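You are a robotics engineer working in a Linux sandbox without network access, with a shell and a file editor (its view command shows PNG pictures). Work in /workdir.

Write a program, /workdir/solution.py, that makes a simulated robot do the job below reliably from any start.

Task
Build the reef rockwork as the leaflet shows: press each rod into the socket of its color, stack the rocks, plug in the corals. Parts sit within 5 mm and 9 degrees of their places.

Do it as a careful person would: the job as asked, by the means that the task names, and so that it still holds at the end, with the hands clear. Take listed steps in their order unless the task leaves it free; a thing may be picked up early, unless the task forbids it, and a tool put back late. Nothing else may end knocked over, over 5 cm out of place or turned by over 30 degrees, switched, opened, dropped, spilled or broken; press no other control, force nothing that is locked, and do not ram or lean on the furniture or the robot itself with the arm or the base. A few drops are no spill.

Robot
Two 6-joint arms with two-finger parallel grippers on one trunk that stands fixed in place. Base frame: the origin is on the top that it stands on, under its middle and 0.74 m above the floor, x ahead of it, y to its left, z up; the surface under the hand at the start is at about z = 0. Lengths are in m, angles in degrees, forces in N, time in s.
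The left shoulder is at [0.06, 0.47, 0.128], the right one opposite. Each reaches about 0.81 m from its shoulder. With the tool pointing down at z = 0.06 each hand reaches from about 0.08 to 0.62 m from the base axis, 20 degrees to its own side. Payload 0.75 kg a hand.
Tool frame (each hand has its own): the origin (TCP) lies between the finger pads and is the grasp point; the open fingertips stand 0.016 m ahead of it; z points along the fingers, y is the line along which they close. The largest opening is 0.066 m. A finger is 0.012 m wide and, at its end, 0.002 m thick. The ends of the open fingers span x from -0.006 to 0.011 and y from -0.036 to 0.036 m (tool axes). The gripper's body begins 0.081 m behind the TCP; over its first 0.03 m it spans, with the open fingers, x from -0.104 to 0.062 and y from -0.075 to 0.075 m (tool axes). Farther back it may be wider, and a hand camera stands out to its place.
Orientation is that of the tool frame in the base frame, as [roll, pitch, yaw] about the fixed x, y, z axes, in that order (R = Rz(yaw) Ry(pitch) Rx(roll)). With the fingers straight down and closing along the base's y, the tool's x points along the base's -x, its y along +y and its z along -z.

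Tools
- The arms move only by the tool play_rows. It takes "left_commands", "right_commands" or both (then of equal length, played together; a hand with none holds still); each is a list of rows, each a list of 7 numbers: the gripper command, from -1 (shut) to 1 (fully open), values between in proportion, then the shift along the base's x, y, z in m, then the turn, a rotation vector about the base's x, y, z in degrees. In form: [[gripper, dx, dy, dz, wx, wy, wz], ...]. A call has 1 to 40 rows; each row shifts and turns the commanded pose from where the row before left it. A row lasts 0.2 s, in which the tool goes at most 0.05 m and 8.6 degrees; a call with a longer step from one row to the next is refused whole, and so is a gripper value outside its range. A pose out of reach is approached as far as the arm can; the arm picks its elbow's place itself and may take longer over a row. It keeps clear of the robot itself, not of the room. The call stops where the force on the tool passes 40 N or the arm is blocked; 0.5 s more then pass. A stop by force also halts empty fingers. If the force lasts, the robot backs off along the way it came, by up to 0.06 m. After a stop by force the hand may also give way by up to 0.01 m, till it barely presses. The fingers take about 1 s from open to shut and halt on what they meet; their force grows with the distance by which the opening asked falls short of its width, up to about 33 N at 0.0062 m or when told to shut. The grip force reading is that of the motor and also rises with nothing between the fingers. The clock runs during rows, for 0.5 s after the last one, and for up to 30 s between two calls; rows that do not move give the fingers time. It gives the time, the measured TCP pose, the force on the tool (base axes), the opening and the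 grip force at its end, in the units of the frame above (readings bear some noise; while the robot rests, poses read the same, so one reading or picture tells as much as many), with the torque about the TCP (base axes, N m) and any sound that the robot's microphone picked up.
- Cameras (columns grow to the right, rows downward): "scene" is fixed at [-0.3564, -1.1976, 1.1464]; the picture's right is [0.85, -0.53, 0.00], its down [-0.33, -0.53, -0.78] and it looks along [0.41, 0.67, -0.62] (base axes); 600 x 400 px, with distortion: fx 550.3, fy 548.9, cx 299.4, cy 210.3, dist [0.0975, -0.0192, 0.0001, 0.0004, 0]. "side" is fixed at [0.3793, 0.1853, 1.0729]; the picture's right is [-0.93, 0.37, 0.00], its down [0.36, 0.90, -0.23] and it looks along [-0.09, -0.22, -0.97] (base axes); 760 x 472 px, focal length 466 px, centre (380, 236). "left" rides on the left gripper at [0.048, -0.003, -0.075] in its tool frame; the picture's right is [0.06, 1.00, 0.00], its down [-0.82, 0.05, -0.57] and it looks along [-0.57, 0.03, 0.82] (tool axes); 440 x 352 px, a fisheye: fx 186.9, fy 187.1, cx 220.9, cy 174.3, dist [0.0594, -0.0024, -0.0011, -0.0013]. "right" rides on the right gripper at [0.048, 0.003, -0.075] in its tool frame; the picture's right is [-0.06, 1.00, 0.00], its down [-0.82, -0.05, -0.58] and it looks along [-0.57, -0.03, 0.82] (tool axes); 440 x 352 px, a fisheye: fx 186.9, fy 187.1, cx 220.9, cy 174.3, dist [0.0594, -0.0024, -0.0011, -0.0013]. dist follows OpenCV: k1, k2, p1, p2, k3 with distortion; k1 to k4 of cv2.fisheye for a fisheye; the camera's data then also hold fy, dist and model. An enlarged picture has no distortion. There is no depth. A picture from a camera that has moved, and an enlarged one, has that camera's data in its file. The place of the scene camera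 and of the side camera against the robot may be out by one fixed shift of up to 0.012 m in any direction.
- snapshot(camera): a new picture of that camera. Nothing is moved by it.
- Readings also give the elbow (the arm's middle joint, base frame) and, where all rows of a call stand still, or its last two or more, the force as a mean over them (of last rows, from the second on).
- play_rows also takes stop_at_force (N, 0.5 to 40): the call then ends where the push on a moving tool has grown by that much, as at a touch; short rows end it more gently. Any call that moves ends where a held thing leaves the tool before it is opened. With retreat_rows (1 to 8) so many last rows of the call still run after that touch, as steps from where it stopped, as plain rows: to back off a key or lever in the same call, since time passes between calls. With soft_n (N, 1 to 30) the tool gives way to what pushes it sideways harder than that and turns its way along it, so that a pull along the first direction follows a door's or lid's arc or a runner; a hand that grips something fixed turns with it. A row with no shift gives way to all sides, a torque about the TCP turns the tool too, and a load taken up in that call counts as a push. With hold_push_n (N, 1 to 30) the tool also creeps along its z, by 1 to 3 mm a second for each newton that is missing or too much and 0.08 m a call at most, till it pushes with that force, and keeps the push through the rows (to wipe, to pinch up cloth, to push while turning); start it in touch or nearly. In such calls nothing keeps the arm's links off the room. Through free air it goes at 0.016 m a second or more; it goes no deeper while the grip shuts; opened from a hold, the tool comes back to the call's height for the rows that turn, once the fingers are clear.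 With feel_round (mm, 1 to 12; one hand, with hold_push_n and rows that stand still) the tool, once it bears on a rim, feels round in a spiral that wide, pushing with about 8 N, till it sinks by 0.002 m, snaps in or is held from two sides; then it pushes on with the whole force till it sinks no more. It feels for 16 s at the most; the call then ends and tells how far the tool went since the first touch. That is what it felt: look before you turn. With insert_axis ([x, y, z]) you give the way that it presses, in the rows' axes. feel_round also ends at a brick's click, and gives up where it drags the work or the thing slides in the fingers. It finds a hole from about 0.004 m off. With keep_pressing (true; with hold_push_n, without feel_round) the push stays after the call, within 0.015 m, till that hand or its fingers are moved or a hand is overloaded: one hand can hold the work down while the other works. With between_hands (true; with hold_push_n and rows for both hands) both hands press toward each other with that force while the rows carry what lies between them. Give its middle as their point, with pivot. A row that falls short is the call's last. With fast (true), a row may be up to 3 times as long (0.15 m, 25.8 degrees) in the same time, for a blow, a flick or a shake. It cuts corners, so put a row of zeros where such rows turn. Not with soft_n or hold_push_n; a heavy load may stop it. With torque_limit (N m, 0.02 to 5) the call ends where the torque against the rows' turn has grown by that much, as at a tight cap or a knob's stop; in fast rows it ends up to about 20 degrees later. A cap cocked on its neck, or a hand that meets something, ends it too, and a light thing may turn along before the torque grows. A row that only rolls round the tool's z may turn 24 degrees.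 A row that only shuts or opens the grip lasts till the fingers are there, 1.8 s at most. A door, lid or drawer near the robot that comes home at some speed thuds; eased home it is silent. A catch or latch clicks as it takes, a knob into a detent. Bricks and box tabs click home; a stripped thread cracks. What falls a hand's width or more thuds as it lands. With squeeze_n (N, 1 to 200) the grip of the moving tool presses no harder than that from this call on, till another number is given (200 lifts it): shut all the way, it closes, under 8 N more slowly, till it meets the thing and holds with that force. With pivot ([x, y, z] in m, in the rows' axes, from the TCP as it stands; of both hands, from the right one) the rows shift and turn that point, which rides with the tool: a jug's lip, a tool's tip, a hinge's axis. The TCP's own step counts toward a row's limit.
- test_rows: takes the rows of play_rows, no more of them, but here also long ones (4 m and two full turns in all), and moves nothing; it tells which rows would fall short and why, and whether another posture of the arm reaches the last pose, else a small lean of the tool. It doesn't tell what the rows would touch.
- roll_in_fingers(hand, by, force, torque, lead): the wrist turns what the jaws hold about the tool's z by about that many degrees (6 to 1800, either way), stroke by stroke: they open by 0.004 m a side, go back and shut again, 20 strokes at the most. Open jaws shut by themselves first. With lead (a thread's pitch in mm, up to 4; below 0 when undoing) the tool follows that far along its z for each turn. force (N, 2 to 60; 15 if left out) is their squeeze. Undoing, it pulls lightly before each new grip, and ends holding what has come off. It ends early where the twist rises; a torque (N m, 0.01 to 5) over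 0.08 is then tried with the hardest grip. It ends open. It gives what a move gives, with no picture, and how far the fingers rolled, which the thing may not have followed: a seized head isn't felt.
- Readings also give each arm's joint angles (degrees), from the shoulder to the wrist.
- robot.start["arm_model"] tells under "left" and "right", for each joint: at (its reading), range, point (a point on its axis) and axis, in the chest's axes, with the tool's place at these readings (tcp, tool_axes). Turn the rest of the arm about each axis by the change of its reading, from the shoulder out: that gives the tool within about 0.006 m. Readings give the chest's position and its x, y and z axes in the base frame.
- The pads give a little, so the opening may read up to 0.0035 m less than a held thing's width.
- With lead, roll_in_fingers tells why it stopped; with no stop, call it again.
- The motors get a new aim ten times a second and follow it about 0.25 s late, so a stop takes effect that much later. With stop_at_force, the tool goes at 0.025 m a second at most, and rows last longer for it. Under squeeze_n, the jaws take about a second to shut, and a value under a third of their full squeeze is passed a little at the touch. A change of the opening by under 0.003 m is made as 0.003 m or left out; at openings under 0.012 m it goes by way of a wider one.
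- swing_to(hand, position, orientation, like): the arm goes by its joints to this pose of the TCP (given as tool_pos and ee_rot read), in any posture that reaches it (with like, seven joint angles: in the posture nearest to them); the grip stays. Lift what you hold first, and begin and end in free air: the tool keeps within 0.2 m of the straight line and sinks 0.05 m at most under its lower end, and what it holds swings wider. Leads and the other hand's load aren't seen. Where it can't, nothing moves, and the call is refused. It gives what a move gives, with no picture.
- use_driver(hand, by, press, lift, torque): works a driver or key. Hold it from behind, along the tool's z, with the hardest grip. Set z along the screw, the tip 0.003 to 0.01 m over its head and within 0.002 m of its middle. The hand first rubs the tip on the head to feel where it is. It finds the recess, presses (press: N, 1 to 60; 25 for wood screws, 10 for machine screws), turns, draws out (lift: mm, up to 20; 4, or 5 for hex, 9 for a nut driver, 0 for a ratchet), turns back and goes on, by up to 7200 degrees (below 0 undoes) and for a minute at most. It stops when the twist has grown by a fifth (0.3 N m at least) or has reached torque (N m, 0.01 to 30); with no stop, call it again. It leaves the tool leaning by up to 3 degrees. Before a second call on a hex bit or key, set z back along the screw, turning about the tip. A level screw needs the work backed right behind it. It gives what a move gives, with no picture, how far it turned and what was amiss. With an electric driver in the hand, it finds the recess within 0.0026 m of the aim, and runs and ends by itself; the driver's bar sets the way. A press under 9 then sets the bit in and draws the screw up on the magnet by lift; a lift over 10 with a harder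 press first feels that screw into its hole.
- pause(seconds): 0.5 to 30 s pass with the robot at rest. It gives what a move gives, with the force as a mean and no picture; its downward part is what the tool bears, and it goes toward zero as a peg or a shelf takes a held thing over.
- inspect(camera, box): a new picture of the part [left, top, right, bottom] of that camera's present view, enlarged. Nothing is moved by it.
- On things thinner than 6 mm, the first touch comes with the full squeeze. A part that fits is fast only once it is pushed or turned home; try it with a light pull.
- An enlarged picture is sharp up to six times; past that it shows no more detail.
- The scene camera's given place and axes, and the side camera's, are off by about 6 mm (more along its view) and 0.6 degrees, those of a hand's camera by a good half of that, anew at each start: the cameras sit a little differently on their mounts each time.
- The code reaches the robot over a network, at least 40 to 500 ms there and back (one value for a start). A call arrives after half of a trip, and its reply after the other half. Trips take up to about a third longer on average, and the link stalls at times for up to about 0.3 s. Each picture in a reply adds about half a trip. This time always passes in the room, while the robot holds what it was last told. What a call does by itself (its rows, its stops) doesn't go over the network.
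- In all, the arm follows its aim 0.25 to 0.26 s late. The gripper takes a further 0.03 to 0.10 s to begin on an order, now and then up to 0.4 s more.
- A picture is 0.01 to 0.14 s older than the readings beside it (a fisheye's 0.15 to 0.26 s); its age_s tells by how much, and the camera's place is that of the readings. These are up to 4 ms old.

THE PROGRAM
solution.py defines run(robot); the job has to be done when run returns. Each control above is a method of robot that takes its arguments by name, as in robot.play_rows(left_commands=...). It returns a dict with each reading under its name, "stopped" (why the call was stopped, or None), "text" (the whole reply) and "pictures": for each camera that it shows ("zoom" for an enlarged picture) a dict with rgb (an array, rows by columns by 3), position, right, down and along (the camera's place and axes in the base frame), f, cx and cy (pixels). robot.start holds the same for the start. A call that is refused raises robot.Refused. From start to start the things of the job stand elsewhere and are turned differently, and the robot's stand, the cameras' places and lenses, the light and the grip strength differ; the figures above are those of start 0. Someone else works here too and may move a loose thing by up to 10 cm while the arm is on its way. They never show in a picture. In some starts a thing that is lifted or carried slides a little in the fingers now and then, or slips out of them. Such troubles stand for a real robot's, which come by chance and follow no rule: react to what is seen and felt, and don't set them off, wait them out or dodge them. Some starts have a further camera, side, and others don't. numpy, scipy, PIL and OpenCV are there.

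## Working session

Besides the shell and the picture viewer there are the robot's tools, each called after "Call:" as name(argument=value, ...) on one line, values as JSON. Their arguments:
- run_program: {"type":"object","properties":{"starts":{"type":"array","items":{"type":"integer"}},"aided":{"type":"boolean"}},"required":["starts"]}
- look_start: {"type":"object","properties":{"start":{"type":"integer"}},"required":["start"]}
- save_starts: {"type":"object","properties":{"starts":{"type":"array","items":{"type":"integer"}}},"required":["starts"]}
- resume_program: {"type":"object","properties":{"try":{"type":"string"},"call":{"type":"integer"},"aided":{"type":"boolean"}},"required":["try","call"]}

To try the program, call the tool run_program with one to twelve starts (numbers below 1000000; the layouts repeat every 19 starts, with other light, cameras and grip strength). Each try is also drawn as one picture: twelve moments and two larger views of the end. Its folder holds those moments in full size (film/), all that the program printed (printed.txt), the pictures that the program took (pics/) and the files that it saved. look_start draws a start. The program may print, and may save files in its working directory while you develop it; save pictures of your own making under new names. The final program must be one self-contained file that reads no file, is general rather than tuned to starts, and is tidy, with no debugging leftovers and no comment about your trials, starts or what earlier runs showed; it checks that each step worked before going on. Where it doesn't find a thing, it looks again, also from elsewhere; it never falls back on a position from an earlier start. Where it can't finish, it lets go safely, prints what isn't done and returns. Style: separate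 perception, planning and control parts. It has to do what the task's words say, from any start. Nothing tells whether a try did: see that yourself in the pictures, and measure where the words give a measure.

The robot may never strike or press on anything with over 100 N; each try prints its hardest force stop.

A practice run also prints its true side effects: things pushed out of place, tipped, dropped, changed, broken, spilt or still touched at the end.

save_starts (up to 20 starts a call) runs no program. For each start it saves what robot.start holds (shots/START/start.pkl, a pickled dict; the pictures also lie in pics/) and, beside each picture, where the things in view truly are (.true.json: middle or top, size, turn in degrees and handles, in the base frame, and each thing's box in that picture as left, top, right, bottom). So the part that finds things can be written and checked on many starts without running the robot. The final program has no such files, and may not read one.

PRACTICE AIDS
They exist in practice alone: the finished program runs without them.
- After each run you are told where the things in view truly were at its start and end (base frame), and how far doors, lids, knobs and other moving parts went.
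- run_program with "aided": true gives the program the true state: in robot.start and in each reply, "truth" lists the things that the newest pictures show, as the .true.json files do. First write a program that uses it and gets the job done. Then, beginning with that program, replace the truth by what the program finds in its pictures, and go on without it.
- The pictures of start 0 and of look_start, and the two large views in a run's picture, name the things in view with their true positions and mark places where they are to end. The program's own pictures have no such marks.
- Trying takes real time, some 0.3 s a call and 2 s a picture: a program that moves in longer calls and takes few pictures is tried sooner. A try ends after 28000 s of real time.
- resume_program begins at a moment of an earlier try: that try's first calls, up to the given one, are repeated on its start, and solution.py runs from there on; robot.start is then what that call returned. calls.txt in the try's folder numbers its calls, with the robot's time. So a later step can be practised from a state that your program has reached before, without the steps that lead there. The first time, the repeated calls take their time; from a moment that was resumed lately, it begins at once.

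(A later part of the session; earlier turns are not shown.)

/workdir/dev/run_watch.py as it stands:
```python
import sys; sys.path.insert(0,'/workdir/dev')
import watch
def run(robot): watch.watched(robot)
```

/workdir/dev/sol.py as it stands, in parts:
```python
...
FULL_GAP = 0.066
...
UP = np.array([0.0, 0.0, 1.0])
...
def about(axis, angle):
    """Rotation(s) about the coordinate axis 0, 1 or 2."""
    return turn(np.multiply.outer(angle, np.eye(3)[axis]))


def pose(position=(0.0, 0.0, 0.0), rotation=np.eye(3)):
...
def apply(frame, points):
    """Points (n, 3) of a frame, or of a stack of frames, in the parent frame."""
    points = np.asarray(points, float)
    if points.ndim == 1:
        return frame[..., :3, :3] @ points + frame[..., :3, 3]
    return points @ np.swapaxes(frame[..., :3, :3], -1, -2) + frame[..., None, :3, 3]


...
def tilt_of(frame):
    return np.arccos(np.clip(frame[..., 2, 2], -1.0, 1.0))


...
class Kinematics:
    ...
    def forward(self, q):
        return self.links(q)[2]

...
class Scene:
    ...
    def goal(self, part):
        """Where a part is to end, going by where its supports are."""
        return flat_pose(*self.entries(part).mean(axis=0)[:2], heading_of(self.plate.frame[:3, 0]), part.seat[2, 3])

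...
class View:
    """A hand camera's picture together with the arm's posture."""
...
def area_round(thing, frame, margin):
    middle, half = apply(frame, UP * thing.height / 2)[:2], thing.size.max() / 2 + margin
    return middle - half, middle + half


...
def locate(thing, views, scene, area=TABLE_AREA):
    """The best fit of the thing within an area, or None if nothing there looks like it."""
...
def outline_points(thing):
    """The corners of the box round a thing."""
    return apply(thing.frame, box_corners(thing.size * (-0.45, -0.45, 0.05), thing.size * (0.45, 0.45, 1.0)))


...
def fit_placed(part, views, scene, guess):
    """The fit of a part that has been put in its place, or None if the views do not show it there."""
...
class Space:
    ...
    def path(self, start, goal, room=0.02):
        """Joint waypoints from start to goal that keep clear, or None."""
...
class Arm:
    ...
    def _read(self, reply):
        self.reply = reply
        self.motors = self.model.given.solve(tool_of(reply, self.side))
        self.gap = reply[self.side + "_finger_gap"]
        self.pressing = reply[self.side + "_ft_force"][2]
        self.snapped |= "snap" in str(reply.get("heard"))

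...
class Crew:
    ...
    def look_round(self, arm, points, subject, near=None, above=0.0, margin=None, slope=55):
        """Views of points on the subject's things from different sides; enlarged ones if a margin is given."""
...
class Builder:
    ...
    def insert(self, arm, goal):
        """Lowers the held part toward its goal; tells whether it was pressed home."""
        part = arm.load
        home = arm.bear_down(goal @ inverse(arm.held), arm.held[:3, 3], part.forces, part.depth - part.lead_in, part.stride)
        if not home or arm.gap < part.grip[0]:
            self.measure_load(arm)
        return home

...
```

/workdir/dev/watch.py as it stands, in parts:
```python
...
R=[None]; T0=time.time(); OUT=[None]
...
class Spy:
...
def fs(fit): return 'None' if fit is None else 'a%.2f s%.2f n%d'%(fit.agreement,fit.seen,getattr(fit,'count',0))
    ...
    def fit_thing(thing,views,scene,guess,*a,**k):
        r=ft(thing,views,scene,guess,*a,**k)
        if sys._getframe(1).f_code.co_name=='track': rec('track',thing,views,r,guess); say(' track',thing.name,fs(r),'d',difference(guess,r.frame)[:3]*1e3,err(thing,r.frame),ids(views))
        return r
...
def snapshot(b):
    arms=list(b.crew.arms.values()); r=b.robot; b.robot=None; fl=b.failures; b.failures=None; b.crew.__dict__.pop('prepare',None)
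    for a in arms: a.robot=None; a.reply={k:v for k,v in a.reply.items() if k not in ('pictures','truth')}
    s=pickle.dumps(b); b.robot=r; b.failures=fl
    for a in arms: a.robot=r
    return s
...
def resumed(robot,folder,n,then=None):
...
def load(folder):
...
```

View /tmp/a.png

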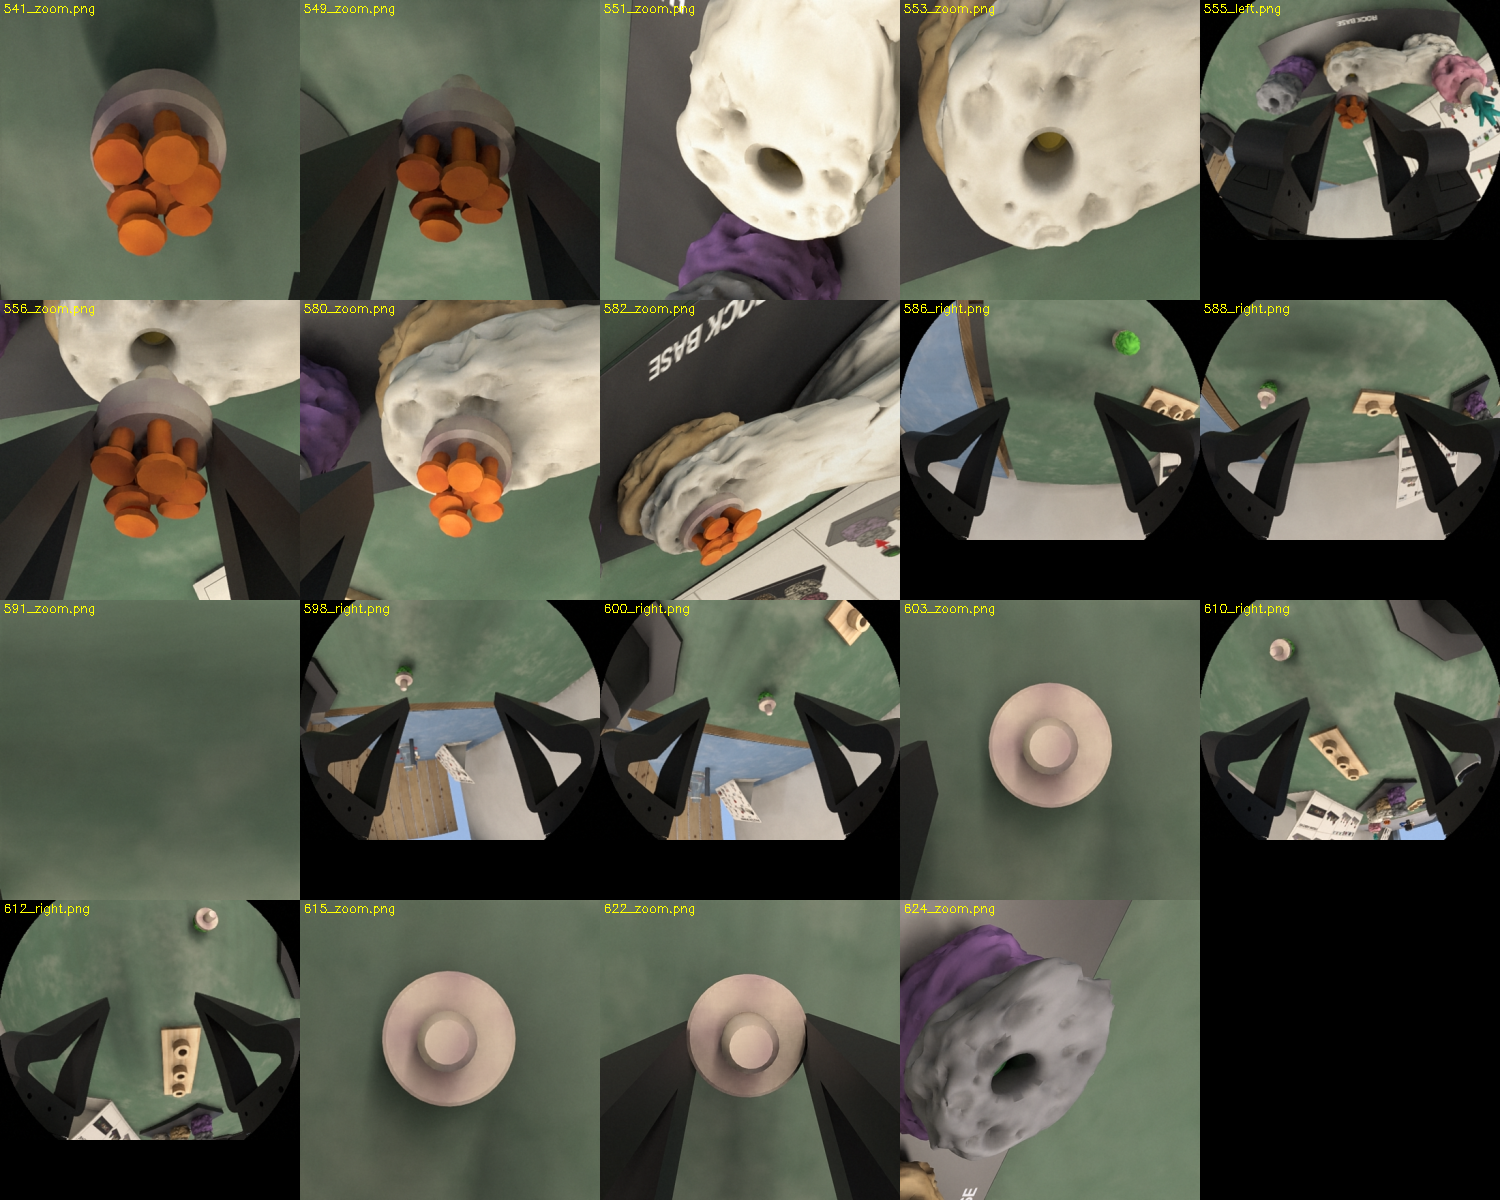

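```bash
cd /workdir && cp solution.py dev/fallback_031.py && cp dev/run_watch.py solution.py; cat dev/src/25_camera.py dev/src/35_contour.py; sed -n 50,95p dev/src/45_search.py
```

```text
class Lens:
    """Maps between camera-frame directions and pixels (the first pixel's middle is 0.5, 0.5)."""

    def __init__(self, picture):
        self.focal = np.array([picture["f"], picture.get("fy", picture["f"])], float)
        self.centre = np.array([picture["cx"], picture["cy"]], float)
        self.size = np.array(picture["rgb"].shape[1::-1])
        self.fisheye = picture.get("model") == "fisheye"
        self.angles = np.linspace(0.0, 1.75, 400)
        if self.fisheye:
            terms = self.angles[:, None] ** np.array([2, 4, 6, 8])
            self.radii = self.angles * (1 + terms @ np.array(picture["dist"][:4]))

    def project(self, points):
        if not self.fisheye:
            return points[..., :2] / np.maximum(points[..., 2:], 1e-3) * self.focal + self.centre
        radius = np.interp(np.arctan2(norm(points[..., :2]), points[..., 2]), self.angles, self.radii)
        return unit(points[..., :2]) * radius[..., None] * self.focal + self.centre

    def rays(self, pixels):
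        flat = (np.asarray(pixels, float) - self.centre) / self.focal
        angle = np.interp(norm(flat), self.radii, self.angles) if self.fisheye else np.arctan(norm(flat))
        return np.concatenate([unit(flat) * np.sin(angle)[..., None], np.cos(angle)[..., None]], axis=-1)

    def shows(self, pixels, margin=0.0):
        return np.all((pixels > margin) & (pixels < self.size - margin), axis=-1)

    def silhouette(self, clouds):
        """Mask of the pixels that convex bodies cover, given as points in the camera's frame."""
        mask = np.zeros(self.size[::-1], np.uint8)
        shares = np.linspace(0.0, 1.0, 7)[:, None, None, None]
        for cloud in clouds:
            if len(cloud) <= 8:  # the lens bends long edges
                cloud = (cloud[:, None] * shares + cloud[None] * (1 - shares)).reshape(-1, 3)
            cloud = cloud[unit(cloud)[:, 2] > 0.05]
            if len(cloud):
                cv2.fillConvexPoly(mask, cv2.convexHull(np.clip(self.project(cloud), -2e4, 2e4).astype(np.int32)), 1)
        return mask


def camera_of(picture):
    """The camera's pose as the robot reports it."""
    left, _, right = np.linalg.svd(np.c_[picture["right"], picture["down"], picture["along"]])
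    return pose(picture["position"], left @ right)


def tool_of(reply, side):
    """The tool's pose as the robot reports it."""
    return pose(reply[side + "_tool_pos"],
                Rotation.from_euler("xyz", reply[side + "_ee_rot"], degrees=True).as_matrix())


class ArmModel(Kinematics):
    """An arm's kinematics with its hand camera and the corrections found by calibration."""

    def __init__(self, start, side):
        super().__init__(start["arm_model"][side], np.array(start["chest position"]))
        self.given = Kinematics(start["arm_model"][side], np.array(start["chest position"]))  # as the robot reckons
        self.side = side
        self.outward = np.sign(self.shoulder[1])
        self.lens = Lens(start["pictures"][side])
        self.given_mount = inverse(tool_of(start, side)) @ camera_of(start["pictures"][side])
        self.errors = np.zeros(17)  # six joint offsets, the camera's shift and turn, the base's shift and tilt
        self.cast = np.zeros(3, np.float32)  # undoes the camera's colour cast

    @property
    def offsets(self):
        return self.errors[:6]

    def mount(self, errors=None):
        return nudged(self.given_mount, (self.errors if errors is None else errors)[6:12])

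    def base(self, errors=None):
        return nudged(pose(), np.r_[(self.errors if errors is None else errors)[12:], 0.0], self.shoulder)

    def links(self, q):
        base, (elbow, wrist, tool) = self.base(), self.given.links(q)
        return apply(base, elbow), apply(base, wrist), base @ tool

    def solve(self, tool):
        return self.given.solve(inverse(self.base()) @ tool)

    def slack(self, q):
        return self.given.slack(q - self.offsets)

    def camera(self, motors, errors=None):
        """True camera pose(s) for the motors' readings."""
        errors = self.errors if errors is None else errors
        return self.base(errors) @ self.given.forward(motors + errors[:6]) @ self.mount(errors)

    def clear_pixels(self, lens, gap, load=None):
        """Mask of the pixels that show the room rather than the gripper, its load or the lens's rim."""
        bodies = gripper_corners(gap) + ([] if load is None else [load])
        mask = 1 - lens.silhouette([apply(inverse(self.mount()), body) for body in bodies])
        if lens.fisheye:
            rows, columns = np.indices(mask.shape)
            mask[(np.hypot(columns - lens.centre[0], rows - lens.centre[1]) > 208) | (rows > 315)] = 0
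        return mask


def finger_spheres(gap):
    """Spheres (x, y, z, radius) in the tool frame that fill both wedge-shaped fingers."""
    spheres = []
    for z in (0.0135, 0.007, -0.001, -0.011, -0.023, -0.038, -0.056):
        back = (0.016 - z) / 0.085
        radius = np.clip(0.001 + 0.015 * back, 0.002, 0.011)
        for x in np.linspace(-0.003 - 0.033 * back + radius, 0.008 + 0.018 * back - radius, 3):
            spheres += [(x, side * (gap / 2 + 0.003 * back + radius), z, radius) for side in (-1, 1)]
    return np.array(spheres)


def gripper_corners(gap):
    """Corners of convex pieces, in the tool frame, that cover the fingers with a small margin."""
    pieces = []
    for side, span in itertools.product((-1, 1), ((0.018, -0.01), (-0.01, -0.035), (-0.035, -0.066))):
        corners = []
        for z in span:
            back = (0.016 - z) / 0.085
            corners += [(x, side * (gap / 2 + y), z) for x in (-0.008 - 0.032 * back, 0.0125 + 0.017 * back)
                        for y in (-0.002, 0.005 + 0.034 * back)]
        pieces.append(np.array(corners))
    for side in (-1, 1):  # the sliders that carry them
        pieces.append(np.array(list(itertools.product(
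            (-0.045, 0.018), (side * (gap / 2 + 0.012), side * (gap / 2 + 0.06)), (-0.045, -0.072)))))
    return pieces


def box_spheres(low, high, radius=0.009):
    """Spheres that cover the surface of a box."""
    low, high = np.add(low, radius / 2), np.subtract(high, radius / 2)
    axes = [np.linspace(a, b, int((b - a) / 0.028) + 2) for a, b in zip(low, high)]
    grid = np.array(list(itertools.product(*axes)))
    shell = grid[(np.isclose(grid, low) | np.isclose(grid, high)).any(axis=1)]
    return np.c_[shell, np.full(len(shell), radius)]


PALM_SPHERES = np.vstack([
    box_spheres((-0.034, -0.076, -0.112), (0.026, 0.076, -0.069)),    # the fingers' rail
    box_spheres((0.036, -0.010, -0.099), (0.062, 0.010, -0.077)),     # the fisheye camera
    box_spheres((-0.125, -0.028, -0.140), (-0.068, 0.028, -0.085)),   # the camera housing opposite
    [(0.0, 0.0, z, 0.042) for z in (-0.13, -0.16, -0.2)]])            # the wrist
# =============================================================================
# Perception: fitting a thing's contours to pictures
# =============================================================================

@dataclass
class Contour:
    """Points in space at which a camera should see an edge, with the directions out of the thing."""
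    points: np.ndarray
    normals: np.ndarray
    inside: object        # maps tones along the normals to how much they look like the inside
    spread: float         # how exactly the model describes the edge
    reach: float = 1.0    # the farthest that the edge is sought

    def past(self, blocks, eye):
        """The part of it that the blocks do not hide."""
        free = np.ones(len(self.points), bool)
        for block in blocks:
            free &= ~block.hides(self.points + 0.001 * self.normals, eye)
        return Contour(self.points[free], self.normals[free], self.inside, self.spread, self.reach)


def coloured(*colours):
    return lambda tones: likeness(tones, *colours)


def dark(tones):
    brightness = np.exp(tones[..., 2])
    surround = np.percentile(brightness[:, -8:], 60)
    return np.clip(1.25 - 1.25 * brightness / surround, 0.0, 1.0)


def flattened(cloud, eye):
    """The points as seen from the eye, and their mean distance."""
    ahead = unit(unit(cloud - eye).mean(axis=0))
    across = unit(np.cross(ahead, np.eye(3)[np.argmin(np.abs(ahead))]))
    local = (cloud - eye) @ np.c_[across, np.cross(ahead, across), ahead]
    return local[:, :2] / np.maximum(local[:, 2:], 1e-3), local[:, 2].mean()


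def hull_contour(cloud, eye, spacing=0.002):
    """Points and normals along the outline of a convex body, given as a cloud of points."""
    flat, distance = flattened(cloud, eye)
    order = cv2.convexHull(flat.astype(np.float32) * 1000, returnPoints=False)[:, 0]
    order = np.r_[order, order[0]]
    run = np.r_[0.0, np.cumsum(norm(np.diff(flat[order], axis=0)))] * distance
    stations = np.linspace(0.0, run[-1], int(run[-1] / spacing) + 4, endpoint=False)
    return loop_contour(np.column_stack([np.interp(stations, run, cloud[order, k]) for k in range(3)]), eye)


def covered(points, cloud, eye):
    """Which points appear within the outline of a convex body."""
    flat = flattened(np.vstack([points, cloud]), eye)[0].astype(np.float32) * 1000
    hull = cv2.convexHull(flat[len(points):])
    return np.array([cv2.pointPolygonTest(hull, point.tolist(), False) > 0 for point in flat[:len(points)]])


def outermost(cloud, eye, count):
    """Numbers of the points of a densely sampled, star-shaped body that lie on its outline."""
    flat = flattened(cloud, eye)[0]
    flat -= flat.mean(axis=0)
    flat = flat @ np.linalg.cholesky(np.linalg.inv(flat.T @ flat))
    sectors = np.floor((heading_of(flat) / (2 * np.pi) % 1.0) * count)
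    order = np.lexsort((norm(flat), sectors))
    return order[np.r_[np.diff(sectors[order]) > 0, True]]


def loop_contour(points, eye):
    """The points of a closed outline with their normals."""
    rays = unit(points - eye)
    normals = unit(np.cross(gaussian_filter1d(rays, 1.2, axis=0, order=1, mode="wrap"), rays))
    return points, normals * np.sign(((points - points.mean(axis=0)) * normals).sum())


def rim_contour(frame, centre, radius, eye, count=28):
    """Points and normals along a circle that lies level in the frame."""
    spokes = circle(1.0, count=count) @ frame[:3, :3].T
    points = apply(frame, centre) + radius * spokes
    normals = unit(np.cross(np.cross(frame[:3, 2], spokes), points - eye))
    return points, normals * np.sign((normals * spokes).sum())


def find_edges(view, contour, reach):
    """How far along its normal each point's edge lies, how clear it is, and which points are in view."""
    steps = np.linspace(-1.5, 1.5, 49) * reach
    pixels = view.project(contour.points[:, None] + contour.normals[:, None] * steps[:, None])
    shown = view.shows(pixels)
    tones = view.sample(view.tones, pixels)
    means = uniform_filter1d(np.dstack([np.where(shown, contour.inside(tones), 0.0), tones]), 7, axis=1)
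    places = np.arange(8, 41)
    inner, outer = means[:, places - 5], means[:, places + 5]
    # An edge is where the thing's colour ends or, before a background of a like colour, where the tone jumps.
    jump = np.clip(norm((inner - outer)[..., 1:] / (0.07, 0.07, 0.25)) - 0.6, 0.0, 1.0)
    drop = inner[..., 0] - outer[..., 0] * (1 - 0.6 * jump * (shown[:, places - 8] & shown[:, places + 8]))
    drop *= shown[:, places - 3] & shown[:, places + 3]
    rough = np.argmax(drop * (1 - 0.3 * (steps[places] / reach) ** 2), axis=1)
    rows = np.arange(len(rough))
    change = norm(gaussian_filter1d(view.sample(view.rgb, pixels), 2.0, axis=1, order=1))
    near = np.exp(-0.5 * ((np.arange(49) - places[rough][:, None]) / 6.0) ** 2)
    peak = np.clip(np.argmax(change * near * shown, axis=1), 3, 45)
    for _ in range(3):
        peak = np.clip(peak + np.argmax(change[rows[:, None], peak[:, None] + (-1, 0, 1)], axis=1) - 1, 1, 47)
    before, top, after = (change[rows, peak + k] for k in (-1, 0, 1))
    part = np.clip(0.5 * (before - after) / np.minimum(before - 2 * top + after, -1e-6), -1.0, 1.0)
    return steps[peak] + part * (steps[1] - steps[0]), np.clip(drop[rows, rough], 0, 1), shown[:, 20:29].all(axis=1)


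@dataclass
class Fit:
    frame: np.ndarray
    agreement: float  # share of the visible contour that lies on an edge
    seen: float       # share of the contour that is in view
    count: int        # of its points in view
    misfit: float     # mean distance of the contour from the edges


def fit_pose(contours, views, guess, spreads, reaches=(0.008, 0.004, 0.002, 0.0015), axes=np.eye(3), pivot=None, blocks=()):
    """Moves a thing from the guessed pose till its contours lie on the pictures' edges.

    contours(frame, eye) lists them. The spreads say how far the pose may differ from the guess,
    along and about the axes through the pivot. The blocks may hide some of the thing.
    """
    pivot = guess[:3, 3] if pivot is None else pivot
    basis = np.kron(np.eye(2), axes) * spreads
    state = np.zeros(6)
    for reach in np.repeat(reaches, 2):
        step = basis @ state
        frame, rows = nudged(guess, step, pivot), []
        for view in views:
            sought = max(reach, 2.2 * view.grain(frame[:3, 3]))
            for contour in contours(frame, view.eye):
                if len(contour.points) == 0:
                    continue
                offsets, clarity, shown = find_edges(view, contour, min(sought, contour.reach))
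                for block in (*blocks, *view.screens):
                    shown &= ~block.hides(contour.points + 0.001 * contour.normals, view.eye)
                slopes = np.c_[contour.normals, np.cross(contour.points - pivot - step[:3], contour.normals)]
                spread = np.full(len(offsets), max(contour.spread, sought / 5))
                rows.append(np.c_[slopes @ basis, offsets, spread, clarity * shown, shown])
        rows = np.vstack(rows)
        slopes, (offsets, spread, clarity, shown) = rows[:, :6], rows[:, 6:].T
        trust, change = np.clip(2.5 * clarity - 0.3, 0.0, 1.0), np.zeros(6)
        for width in (6.0, 3.0, 2.0, 2.0):
            # Neighbouring points err alike, so each counts for less than a measurement of its own.
            weights = 0.3 * trust / spread ** 2 / (1 + ((offsets - slopes @ change) / (width * spread)) ** 2) ** 2
            change = np.linalg.solve(np.eye(6) + slopes.T * weights @ slopes, slopes.T * weights @ offsets - state)
        state = state + change
    misses = np.where(trust > 0.3, np.abs(offsets - slopes @ change), np.inf)
    count = max(shown.sum(), 1.0)
    return Fit(nudged(guess, basis @ state, pivot), (shown * (misses < 2.5 * spread)).sum() / count,
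               shown.mean(), int(shown.sum()), (shown * np.minimum(misses, 0.0015)).sum() / count)
        """How much the plane at this height shows the colour, on average over the views."""
        if colour not in self.likes:
            self.likes[colour] = [likeness(view.tones, colour) * mask for view, mask in zip(self.views, self.unexplained)]
        if (colour, height) not in self.layers:
            points, total, weights = self.grid + height * UP, 0.1 * 0.15, 0.15
            for view, like, mask in zip(self.views, self.likes[colour], self.unexplained):
                pixels, steepness = view.project(points), np.maximum(unit(view.eye - points)[..., 2], 0.0) ** 2
                total, weights = total + steepness * view.sample(like, pixels), weights + steepness * view.sample(mask, pixels)
            self.layers[colour, height] = (total / weights).astype(np.float32)
        return self.layers[colour, height]

    def _scores(self, posture):
        total, weights = 0.0, 0.0
        for cloud, colour in self.thing.patches():
            cloud = apply(posture, cloud)
            low, span = cloud[:, 2].min(), np.ptp(cloud[:, 2])
            shares = (0.5,) if span < 0.012 else (0.25, 0.9) if span < 0.06 else (0.35, 0.65, 0.95)
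            weight = (1.0 if colour == self.thing.colour else 0.35) / len(shares)
            for height in low + span * np.array(shares):
                layer = self._layer(colour, round(height, 3))
                total += weight * cv2.filter2D(layer, -1, contrast_kernel(section(cloud, height), self.cell),
                                               borderType=cv2.BORDER_REPLICATE)
                weights += weight
        return total / weights

    def proposals(self, postures, places, turns):
        """Scores and frames: the best few places, each with its best few distinct postures."""
        scores = np.array([self._scores(posture) for posture in postures])
        rim = int(self.thing.size[:2].min() / 2 / self.cell) + 1
        scores[:, :rim] = scores[:, -rim:] = scores[:, :, :rim] = scores[:, :, -rim:] = -1.0
        found, least = [], max(0.7 * scores.max(), 0.12)
        for _ in range(places):
            peak = self.grid[np.unravel_index(np.argmax(scores.max(axis=0)), scores.shape[1:])]
            near, here = norm(self.grid - peak) < 0.03, []
            local = scores[:, near]
            for index in np.argsort(-local.max(axis=1)):
                frame = shifted(postures[index], self.grid[near][np.argmax(local[index])])
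                if local[index].max() > least and len(here) < turns and all(
                        norm(difference(frame, other)[3:]) > rad(25) for _, other in here):
                    here.append((local[index].max(), frame))
            found += here
            scores[:, near] = -1.0
        return found


def fit_thing(thing, views, scene, guess):
```

Call:
run_program(starts=[1008,1012], aided=true)

```text
start 1008: the program ran to its end; ended at 1051 s after 581 calls; force stops 0; side effects: none; picture: runs/032_start1008/film.png
truly, at the start (base frame, m): rock base plate middle [0.321, 0.067, 0.009], turned -128.0 degrees; white rock middle [0.078, -0.131, 0.021], turned -41.0 degrees; beige rock middle [0.164, -0.341, 0.021], turned 66.0 degrees; purple rock middle [0.424, -0.259, 0.025], turned -59.0 degrees; pink rock middle [0.363, 0.326, 0.016], turned 30.0 degrees; grey rock middle [0.522, 0.392, 0.018], turned 96.0 degrees; long arch rock middle [0.279, 0.544, 0.015], turned -14.0 degrees; teal staghorn coral middle [0.259, -0.27, 0.028], turned 62.0 degrees; orange polyp coral middle [0.11, 0.047, 0.019], turned -55.0 degrees; green brain coral middle [0.25, -0.415, 0.022], turned -19.0 degrees; orange rod middle [0.192, 0.35, 0.06], turned -115.0 degrees; yellow rod middle [0.168, 0.3, 0.044], turned -115.0 degrees; green rod middle [0.215, 0.399, 0.051], turned -115.0 degrees; frag holder middle [0.33, -0.24, 0.014], turned -90.0 degrees; leaflet middle [0.586, 0.105, 0.133], turned -87.0 degrees; rod holder middle [0.192, 0.35, 0.014], turned -115.0 degrees
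truly, at the end (base frame, m): rock base plate middle [0.321, 0.067, 0.009], turned -128.0 degrees; white rock middle [0.377, 0.143, 0.039], turned -128.0 degrees; beige rock middle [0.31, 0.055, 0.039], turned -128.0 degrees; purple rock middle [0.258, -0.015, 0.043], turned -129.0 degrees; pink rock middle [0.378, 0.141, 0.106], turned -129.0 degrees; grey rock middle [0.257, -0.015, 0.086], turned -131.0 degrees; long arch rock middle [0.344, 0.098, 0.075], turned -128.0 degrees; teal staghorn coral middle [0.378, 0.142, 0.135], turned -161.0 degrees; orange polyp coral middle [0.31, 0.054, 0.095], turned -113.0 degrees; green brain coral middle [0.256, -0.015, 0.111], turned 25.0 degrees; orange rod middle [0.379, 0.142, 0.056], turned -127.0 degrees; yellow rod middle [0.312, 0.055, 0.04], turned -101.0 degrees; green rod middle [0.257, -0.016, 0.047], turned -171.0 degrees; rod holder middle [0.19, 0.351, 0.014], turned -115.0 degrees; frag holder middle [0.33, -0.24, 0.014], turned -90.0 degrees
581 The rockwork is built.
calls 581 real 1112 cpu 107

start 1012: the program ran to its end; ended at 1212 s after 598 calls; force stops 0; side effects: none; picture: runs/032_start1012/film.png
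truly, at the start (base frame, m): rock base plate middle [0.213, -0.027, 0.009], turned -91.0 degrees; white rock middle [0.368, -0.082, 0.021], turned -93.0 degrees; beige rock middle [0.22, -0.381, 0.021], turned 165.0 degrees; purple rock middle [0.14, -0.268, 0.025], turned 147.0 degrees; pink rock middle [0.384, 0.028, 0.016], turned -118.0 degrees; grey rock middle [0.503, 0.323, 0.018], turned 112.0 degrees; long arch rock middle [0.295, 0.248, 0.015], turned -85.0 degrees; teal staghorn coral middle [0.197, -0.453, 0.028], turned -63.0 degrees; orange polyp coral middle [0.402, -0.206, 0.019], turned -136.0 degrees; green brain coral middle [0.116, -0.176, 0.022], turned -97.0 degrees; orange rod middle [0.097, 0.265, 0.06], turned -111.0 degrees; yellow rod middle [0.077, 0.213, 0.044], turned -111.0 degrees; green rod middle [0.117, 0.316, 0.051], turned -111.0 degrees; frag holder middle [0.339, -0.295, 0.014], turned -99.0 degrees; leaflet middle [0.57, -0.073, 0.133], turned -91.0 degrees; rod holder middle [0.097, 0.265, 0.014], turned -111.0 degrees
truly, at the end (base frame, m): rock base plate middle [0.213, -0.027, 0.009], turned -91.0 degrees; white rock middle [0.213, 0.069, 0.039], turned -90.0 degrees; beige rock middle [0.211, -0.042, 0.039], turned -90.0 degrees; purple rock middle [0.212, -0.132, 0.043], turned -91.0 degrees; pink rock middle [0.215, 0.066, 0.106], turned -90.0 degrees; grey rock middle [0.213, -0.13, 0.086], turned -90.0 degrees; long arch rock middle [0.214, 0.012, 0.075], turned -91.0 degrees; teal staghorn coral middle [0.215, 0.067, 0.135], turned 132.0 degrees; orange polyp coral middle [0.213, -0.043, 0.094], turned -77.0 degrees; green brain coral middle [0.212, -0.131, 0.111], turned -69.0 degrees; orange rod middle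 [0.214, 0.068, 0.056], turned -113.0 degrees; yellow rod middle [0.213, -0.042, 0.04], turned -91.0 degrees; green rod middle [0.212, -0.132, 0.047], turned 116.0 degrees; frag holder middle [0.339, -0.295, 0.014], turned -99.0 degrees; rod holder middle [0.097, 0.268, 0.014], turned -111.0 degrees
598 The rockwork is built.
calls 598 real 1227 cpu 112
```

```bash
cd /workdir; grep -hE "moved|PRINT|!!|SLID|END" runs/032_start*/trace.txt | cut -c1-170; sed -n 532,562p runs/031_start1008/calls.txt | tr '\n' ';'; ls runs/031_start1008/pics | grep -c png; python3 -c "
import json
for n in ('586_right','588_right','591_zoom','615_zoom'):
    j=json.load(open(f'runs/031_start1008/pics/{n}.json')); print(n,{k:j[k] for k in j if k in('time_s','position','along')})"
```

```text
 104  229 !! None ['heard: snap']
 140  288 !! None ['heard: snap']
 179  356 !! None ['heard: snap']
 495  914  SLID
 581 1051 PRINT The rockwork is built.
 581 1051 END orange rod [ 0.2 -0.5  0. ] t0
 581 1051 END yellow rod [-0.   0.3  0. ] t0
 581 1051 END green rod [-0.2  0.7  0. ] t0
 581 1051 END white rock [ 0.6 -2.7  0. ] t0 y0
 581 1051 END beige rock [ 1.2 -1.3  0. ] t0 y0
 581 1051 END purple rock [-1.6  0.8 -0. ] t0 y0
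 581 1051 END long arch rock [ 1.4 -1.   0. ] t0 y0
 581 1051 END pink rock [ 1.6 -0.6  0. ] t0 y0
 581 1051 END grey rock [-1.   0.1 -0. ] t0 y-2
 581 1051 END teal staghorn coral [ 0.8 -1.3  0.5] t0
 581 1051 END orange polyp coral [ 2.  -0.7  1. ] t3
 581 1051 END green brain coral [-0.4 -0.7  0.5] t0
 104  258 !! None ['heard: snap']
 145  341 !! None ['heard: snap']
 186  428 !! None ['heard: snap']
 561 1143  SLID
 598 1212 PRINT The rockwork is built.
 598 1212 END orange rod [-0.  -0.7  0. ] t0
 598 1212 END yellow rod [-0.   0.3  0. ] t0
 598 1212 END green rod [0.  0.8 0. ] t0
 598 1212 END white rock [-1.  -1.7  0. ] t0 y0
 598 1212 END beige rock [ 0.  -1.7  0. ] t0 y0
 598 1212 END purple rock [ 0.   0.8 -0. ] t0 y0
 598 1212 END long arch rock [1.  0.3 0. ] t0 y0
 598 1212 END pink rock [2.  0.4 0. ] t0 y0
 598 1212 END grey rock [-2.   1.8 -0. ] t0 y0
 598 1212 END teal staghorn coral [1.  0.4 0.5] t0
 598 1212 END orange polyp coral [1.  0.3 0. ] t0
 598 1212 END green brain coral [-1.   0.8  0.5] t1
532 972.4 s play_rows;533 975.5 s play_rows;534 976.1 s snapshot;535 977.9 s play_rows;536 978.5 s snapshot;537 982.1 s play_rows;538 983.6 s play_rows;539 984.2 s inspect;540 986.2 s play_rows;541 987.9 s play_rows;542 989.8 s play_rows;543 991.0 s test_rows;544 992.5 s play_rows;545 996.8 s play_rows;546 997.4 s snapshot;547 999.2 s play_rows;548 999.9 s snapshot;549 1003.5 s play_rows;550 1009.4 s play_rows;551 1010.0 s inspect;552 1011.9 s play_rows;553 1013.7 s play_rows;554 1015.6 s play_rows;555 1017.9 s play_rows;556 1020.8 s play_rows;557 1021.4 s snapshot;558 1023.2 s play_rows;559 1023.8 s snapshot;560 1027.1 s play_rows;561 1029.3 s play_rows;562 1029.9 s inspect;171
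586_right {'position': [0.2351, -0.4934, 0.1677], 'along': [0.7181, 0.076, -0.6919]}
588_right {'position': [0.1589, -0.4057, 0.151], 'along': [0.8063, 0.3182, -0.4986]}
591_zoom {'position': [0.1891, -0.4182, 0.1402], 'along': [0.7112, 0.1033, -0.6954]}
615_zoom {'position': [0.2951, -0.4714, 0.1604], 'along': [-0.023, 0.2223, -0.9747]}
```

```bash
cd /workdir && cat dev/run_watch.py && grep "==" runs/032_start1008/trace.txt | tail -2 && cat >> dev/watch.py <<'E'
def adopt(b,robot):
    """Takes over a Builder state from another try of the same start."""
    for a in b.crew.arms.values():
        a._read(robot.start); a.sense=np.zeros(6); a.mark=a.motors; a.aimed=a.tool; a.opening=a.gap
        a.command=a.model.given.forward(a.motors+a.sag)
E
cat > solution.py <<'E'
import sys; sys.path.insert(0,'/workdir/dev')
import watch
from watch import *
def run(robot):
    n=[s[0] for s in pickle.load(open('/workdir/runs/032_start1008/log.pkl','rb'))['states']][-1]
    def then(b):
        adopt(b,robot); part=b.scene.parts[-1]
        b.robot.snapshot(camera='scene')
        print({k:v for k,v in R[0].truth[part.name].items()})
        t=R[0].truth[part.name]; part.frame=pose(np.array(t['centre'])*(1,1,0))
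        arm=b.crew.arms['right']
        for k in range(2):
            views=b.crew.look_round(arm,outline_points(part),[part],above=0.08)
            views=b.crew.look_round(arm,outline_points(part),[part],above=0.08,margin=15)
        print({k:v for k,v in R[0].truth[part.name].items()})
    watch.resumed(robot,'032_start1008',n,then)
E
```

```text
import sys; sys.path.insert(0,'/workdir/dev')
import watch
def run(robot): watch.watched(robot)
 478  883 == orange polyp coral real 872
 529  964 == green brain coral real 992
```

Call:
resume_program(try="031_start1008", call=536, aided=true)

```text
start 1008: the program ran to its end; ended at 1004 s after 17 calls; force stops 0; side effects: none; picture: runs/033_start1008/film.png
truly, at the start (base frame, m): rock base plate middle [0.321, 0.067, 0.009], turned -128.0 degrees; white rock middle [0.078, -0.131, 0.021], turned -41.0 degrees; beige rock middle [0.164, -0.341, 0.021], turned 66.0 degrees; purple rock middle [0.424, -0.259, 0.025], turned -59.0 degrees; pink rock middle [0.363, 0.326, 0.016], turned 30.0 degrees; grey rock middle [0.522, 0.392, 0.018], turned 96.0 degrees; long arch rock middle [0.279, 0.544, 0.015], turned -14.0 degrees; teal staghorn coral middle [0.259, -0.27, 0.028], turned 62.0 degrees; orange polyp coral middle [0.11, 0.047, 0.019], turned -55.0 degrees; green brain coral middle [0.25, -0.415, 0.022], turned -19.0 degrees; orange rod middle [0.192, 0.35, 0.06], turned -115.0 degrees; yellow rod middle [0.168, 0.3, 0.044], turned -115.0 degrees; green rod middle [0.215, 0.399, 0.051], turned -115.0 degrees; frag holder middle [0.33, -0.24, 0.014], turned -90.0 degrees; leaflet middle [0.586, 0.105, 0.133], turned -87.0 degrees; rod holder middle [0.192, 0.35, 0.014],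 turned -115.0 degrees
truly, at the end (base frame, m): rock base plate middle [0.321, 0.067, 0.009], turned -128.0 degrees; white rock middle [0.378, 0.143, 0.039], turned -129.0 degrees; beige rock middle [0.312, 0.056, 0.039], turned -128.0 degrees; purple rock middle [0.257, -0.015, 0.043], turned -129.0 degrees; pink rock middle [0.379, 0.141, 0.106], turned -128.0 degrees; grey rock middle [0.257, -0.014, 0.086], turned -128.0 degrees; long arch rock middle [0.345, 0.099, 0.075], turned -128.0 degrees; teal staghorn coral middle [0.379, 0.142, 0.135], turned -30.0 degrees; orange polyp coral middle [0.312, 0.056, 0.094], turned -1.0 degrees; green brain coral middle [0.3, -0.468, 0.022], turned 110.0 degrees; orange rod middle [0.379, 0.142, 0.056], turned -127.0 degrees; yellow rod middle [0.312, 0.055, 0.04], turned -118.0 degrees; green rod middle [0.256, -0.015, 0.047], turned -171.0 degrees; frag holder middle [0.33, -0.24, 0.014], turned -90.0 degrees; rod holder middle [0.191, 0.35, 0.014], turned -115.0 degrees
{'name': 'green brain coral', 'centre': [0.3, -0.468, 0.022], 'size': [0.026, 0.026, 0.043], 'yaw': 110.0, 'tilt': 180, 'foot_top_z': [0.0, 0.043]}
{'name': 'green brain coral', 'centre': [0.3, -0.468, 0.022], 'size': [0.026, 0.026, 0.043], 'yaw': 110.0, 'tilt': 180, 'foot_top_z': [0.0, 0.043]}
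calls 546 real 876 cpu 6
```

```bash
cd /workdir; cat dev/src/30_view.py | sed -n 1,92p; python3 - <<'E'
import re,glob,collections
D=collections.defaultdict(list)
for f in sorted(glob.glob('/workdir/runs/0{2,3}*/trace.txt'.replace('{2,3}','[23]'))):
    if int(f.split('/')[-2][:3])<26: continue
    cur=None
    for l in open(f):
        m=re.search(r'== (.*) real',l)
        if m: cur=m.group(1)
        m=re.match(r'\s*\d+\s+\d+\s+(close|held|plugged|built|track)\s+([a-z ]*?)\s*a(\d\.\d+)',l)
        if m and cur:
            name=m.group(2).strip() or cur
            if name!=cur: continue
            kind=name if 'coral' in name else name.split()[-1]
            D[kind,m.group(1)].append(float(m.group(3)))
for k in sorted(D): v=sorted(D[k]); print(k,len(v),v[:7],'med',v[len(v)//2])
E
```

```text
# =============================================================================
# Perception: pictures and colours
# =============================================================================

def tones_of(rgb):
    logs = np.log(np.asarray(rgb, np.float32) + 3.0)
    return np.stack([logs[..., 0] - logs[..., 1], logs[..., 2] - logs[..., 1], logs.mean(axis=-1)], axis=-1)


def tone_distance(tones, colour):
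    """Squared distance from a colour, in its own spreads; shade and gloss change its saturation."""
    hue, brightness = np.float32(TONES[colour][:2]), TONES[colour][2]
    strength = np.clip(tones[..., :2] @ hue / (hue @ hue), 0.6, 1.7)
    spread = 0.04 + 0.1 * norm(hue) * strength
    return ((((tones[..., :2] - strength[..., None] * hue) ** 2).sum(axis=-1)) / spread ** 2
            + ((tones[..., 2] - brightness) / 0.5) ** 2)


def likeness(tones, *colours):
    """From 0 to 1: how much more the tones look like one of the colours than like anything else."""
    own = sum(np.exp(-0.5 * tone_distance(tones, colour)) for colour in colours)
    rival = 0.0 if "table" in colours else np.exp(-0.5 * tone_distance(tones, "table"))
    return own / (own + rival + 0.01)


class View:
    """A hand camera's picture together with the arm's posture."""

    def __init__(self, picture, model, gap, screens=(), load=None):
        """The screens are blocks that were in the way; the load is a cloud of points in the tool frame."""
        self.rgb, self.lens, self.model = picture["rgb"], Lens(picture), model
        self.gap, self.screens, self.load = gap, screens, load
        self.motors = model.given.solve(camera_of(picture) @ inverse(model.given_mount))

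    @property
    def camera(self):
        return self.model.camera(self.motors)

    @property
    def eye(self):
        return self.camera[:3, 3]

    @property
    def tool(self):
        return self.model.forward(self.motors + self.model.offsets)

    @cached_property
    def tones(self):
        return tones_of(cv2.GaussianBlur(self.rgb, (0, 0), 0.6)) + self.model.cast

    @cached_property
    def clear(self):
        return self.model.clear_pixels(self.lens, self.gap, self.load)

    def silhouette(self, clouds):
        return self.lens.silhouette([apply(inverse(self.camera), cloud) for cloud in clouds])

    def project(self, points):
        return self.lens.project(apply(inverse(self.camera), points))

    def grain(self, point):
        """The size of a pixel at a point."""
        return norm(point - self.eye) / self.lens.focal[0]

    def rays(self, pixels):
        return self.lens.rays(pixels) @ self.camera[:3, :3].T

    def on_level(self, pixels, height):
        """Where the pixels' rays meet a horizontal plane."""
        rays = self.rays(pixels)
        return self.eye + rays * ((height - self.eye[2]) / np.minimum(rays[..., 2:], -1e-3))

    def sample(self, image, pixels):
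        """Values of an image of this view at an (n, m, 2) array of pixels; zero outside it."""
        pixels = np.clip(pixels - 0.5, -9, 9999).astype(np.float32)
        return cv2.remap(np.asarray(image, np.float32), pixels, None, cv2.INTER_LINEAR)

    def shows(self, pixels):
        return self.sample(self.clear, pixels) > 0.99


def colour_cast(views):
    """What brings the table's tone in one camera's pictures to its reference."""
    spots = np.stack(np.meshgrid(np.arange(0.1, 0.45, 0.01), np.arange(-0.55, 0.55, 0.01), [0.0]), -1)[:, :, 0]
    tones = []
    for view in views:
        pixels = view.project(spots)
        steep = norm(spots[..., :2] - view.eye[:2]) < 0.8 * view.eye[2]
        tones.append(tones_of(view.sample(view.rgb, pixels))[view.shows(pixels) & steep])
    tones = np.vstack(tones)
    greener = tones[:, :2].sum(axis=1) < np.percentile(tones[:, :2].sum(axis=1), 75)
    return np.float32(TONES["table"] - np.median(tones[greener], axis=0))
('green brain coral', 'built') 7 [0.76, 0.76, 0.83, 0.85, 0.86, 0.87, 0.94] med 0.85
('green brain coral', 'close') 9 [0.8, 0.9, 0.97, 0.98, 0.98, 0.99, 1.0] med 0.98
('green brain coral', 'held') 22 [0.9, 0.91, 0.91, 0.91, 0.93, 0.95, 0.95] med 0.98
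('green brain coral', 'plugged') 7 [0.86, 0.87, 0.89, 0.93, 0.93, 0.94, 0.97] med 0.93
('green brain coral', 'track') 9 [0.31, 0.76, 0.78, 0.84, 0.84, 0.85, 0.88] med 0.84
('orange polyp coral', 'close') 9 [0.8, 0.83, 0.88, 0.89, 0.89, 0.91, 0.92] med 0.89
('orange polyp coral', 'held') 17 [0.6, 0.82, 0.88, 0.89, 0.9, 0.93, 0.95] med 0.97
('orange polyp coral', 'plugged') 8 [0.58, 0.65, 0.66, 0.66, 0.72, 0.75, 0.78] med 0.72
('orange polyp coral', 'track') 8 [0.76, 0.82, 0.84, 0.9, 0.93, 0.93, 0.95] med 0.93
('rock', 'built') 50 [0.05, 0.06, 0.15, 0.65, 0.73, 0.74, 0.77] med 0.89
('rock', 'close') 60 [0.0, 0.37, 0.86, 0.89, 0.9, 0.91, 0.92] med 0.96
('rock', 'held') 106 [0.5, 0.65, 0.67, 0.68, 0.76, 0.77, 0.81] med 0.91
('rock', 'track') 90 [0.0, 0.03, 0.06, 0.1, 0.11, 0.39, 0.58] med 0.94
('rod', 'built') 37 [0.0, 0.0, 0.0, 0.0, 0.0, 0.0, 0.11] med 0.98
('rod', 'close') 38 [0.75, 0.89, 0.94, 0.94, 0.95, 0.95, 0.96] med 0.98
('rod', 'held') 80 [0.51, 0.53, 0.72, 0.75, 0.77, 0.78, 0.79] med 0.98
('rod', 'track') 42 [0.56, 0.65, 0.81, 0.83, 0.87, 0.87, 0.9] med 0.96
('teal staghorn coral', 'close') 10 [0.79, 0.79, 0.8, 0.82, 0.85, 0.87, 0.87] med 0.87
('teal staghorn coral', 'held') 16 [0.82, 0.84, 0.85, 0.87, 0.87, 0.87, 0.88] med 0.88
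('teal staghorn coral', 'plugged') 9 [0.76, 0.77, 0.78, 0.82, 0.83, 0.84, 0.86] med 0.83
('teal staghorn coral', 'track') 8 [0.77, 0.78, 0.79, 0.8, 0.81, 0.84, 0.87] med 0.81
```

```bash
cd /workdir && cat >> dev/watch.py <<'E'
def pic_view(folder,name,model,gap=FULL_GAP):
    import json
    j=json.load(open(f'/workdir/runs/{folder}/pics/{name}.json')); j['rgb']=cv2.imread(f'/workdir/runs/{folder}/pics/{name}.png')[...,::-1].copy()
    return View(j,model,gap)
def state(folder,n=None):
    S=pickle.load(open(f'/workdir/runs/{folder}/log.pkl','rb'))['states']
    return pickle.loads(S[-1][2] if n is None else [x for x in S if x[0]==n][0][2])
E
cat > /tmp/t1.py <<'E'
import sys; sys.path.insert(0,'/workdir/dev')
from watch import *
b=state('032_start1008'); sc=b.scene; part=sc.parts[-1]; m=b.crew.arms['right'].model
V=lambda *n:[pic_view('031_start1008',k,m) for k in n]
def show(f): return 'None' if f is None else fs(f)+' %s tilt %.0f'%(apply(f.frame,UP*part.height/2)*1e3,np.degrees(tilt_of(f.frame)))
for names in (('652_zoom','654_zoom'),('678_zoom','680_zoom'),('700_zoom','702_zoom')):
    print(names,show(fit_placed(part,V(*names),sc,sc.goal(part))))
for names in (('598_right','600_right'),('610_right','612_right')):
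    print(names,show(locate(part,V(*names),sc,area_round(part,pose((.3,-.468,0)),.13))))
    print('  true',show(fit_thing(part,V(*names),sc,pose((.3,-.468,.043),about(0,np.pi)))))
E
python3 /tmp/t1.py; python3 -c "
import json,glob
for n in (0,2):
    for f in glob.glob(f'/workdir/shots/{n}/pics/*side.true.json')+glob.glob(f'/workdir/shots/{n}/pics/*scene.true.json'):
        j=json.load(open(f))
        print(n,[(t['name'],t['tilt'],t['centre']) for t in (j if isinstance(j,list) else j['things']) if t['tilt']>3]);break"
```

```text
('652_zoom', '654_zoom') a0.44 s0.86 n153 [255.4 -15.8 115.9] tilt 1
('678_zoom', '680_zoom') a0.39 s0.88 n155 [257.5 -15.3 114.5] tilt 1
('700_zoom', '702_zoom') a0.45 s0.88 n155 [253.5 -17.8 117.5] tilt 1
('598_right', '600_right') a0.68 s1.00 n170 [ 297.3 -466.3   21.4] tilt 72
  true a0.83 s0.99 n184 [ 297.3 -467.9   20.6] tilt 179
('610_right', '612_right') a0.49 s1.00 n187 [ 296.3 -467.6   23. ] tilt 61
  true a0.84 s1.00 n189 [ 297.2 -468.7   20.7] tilt 179
0 [('green brain coral', 102, [0.241, -0.299, 0.013])]
2 [('orange polyp coral', 99, [0.198, -0.32, 0.014])]
```

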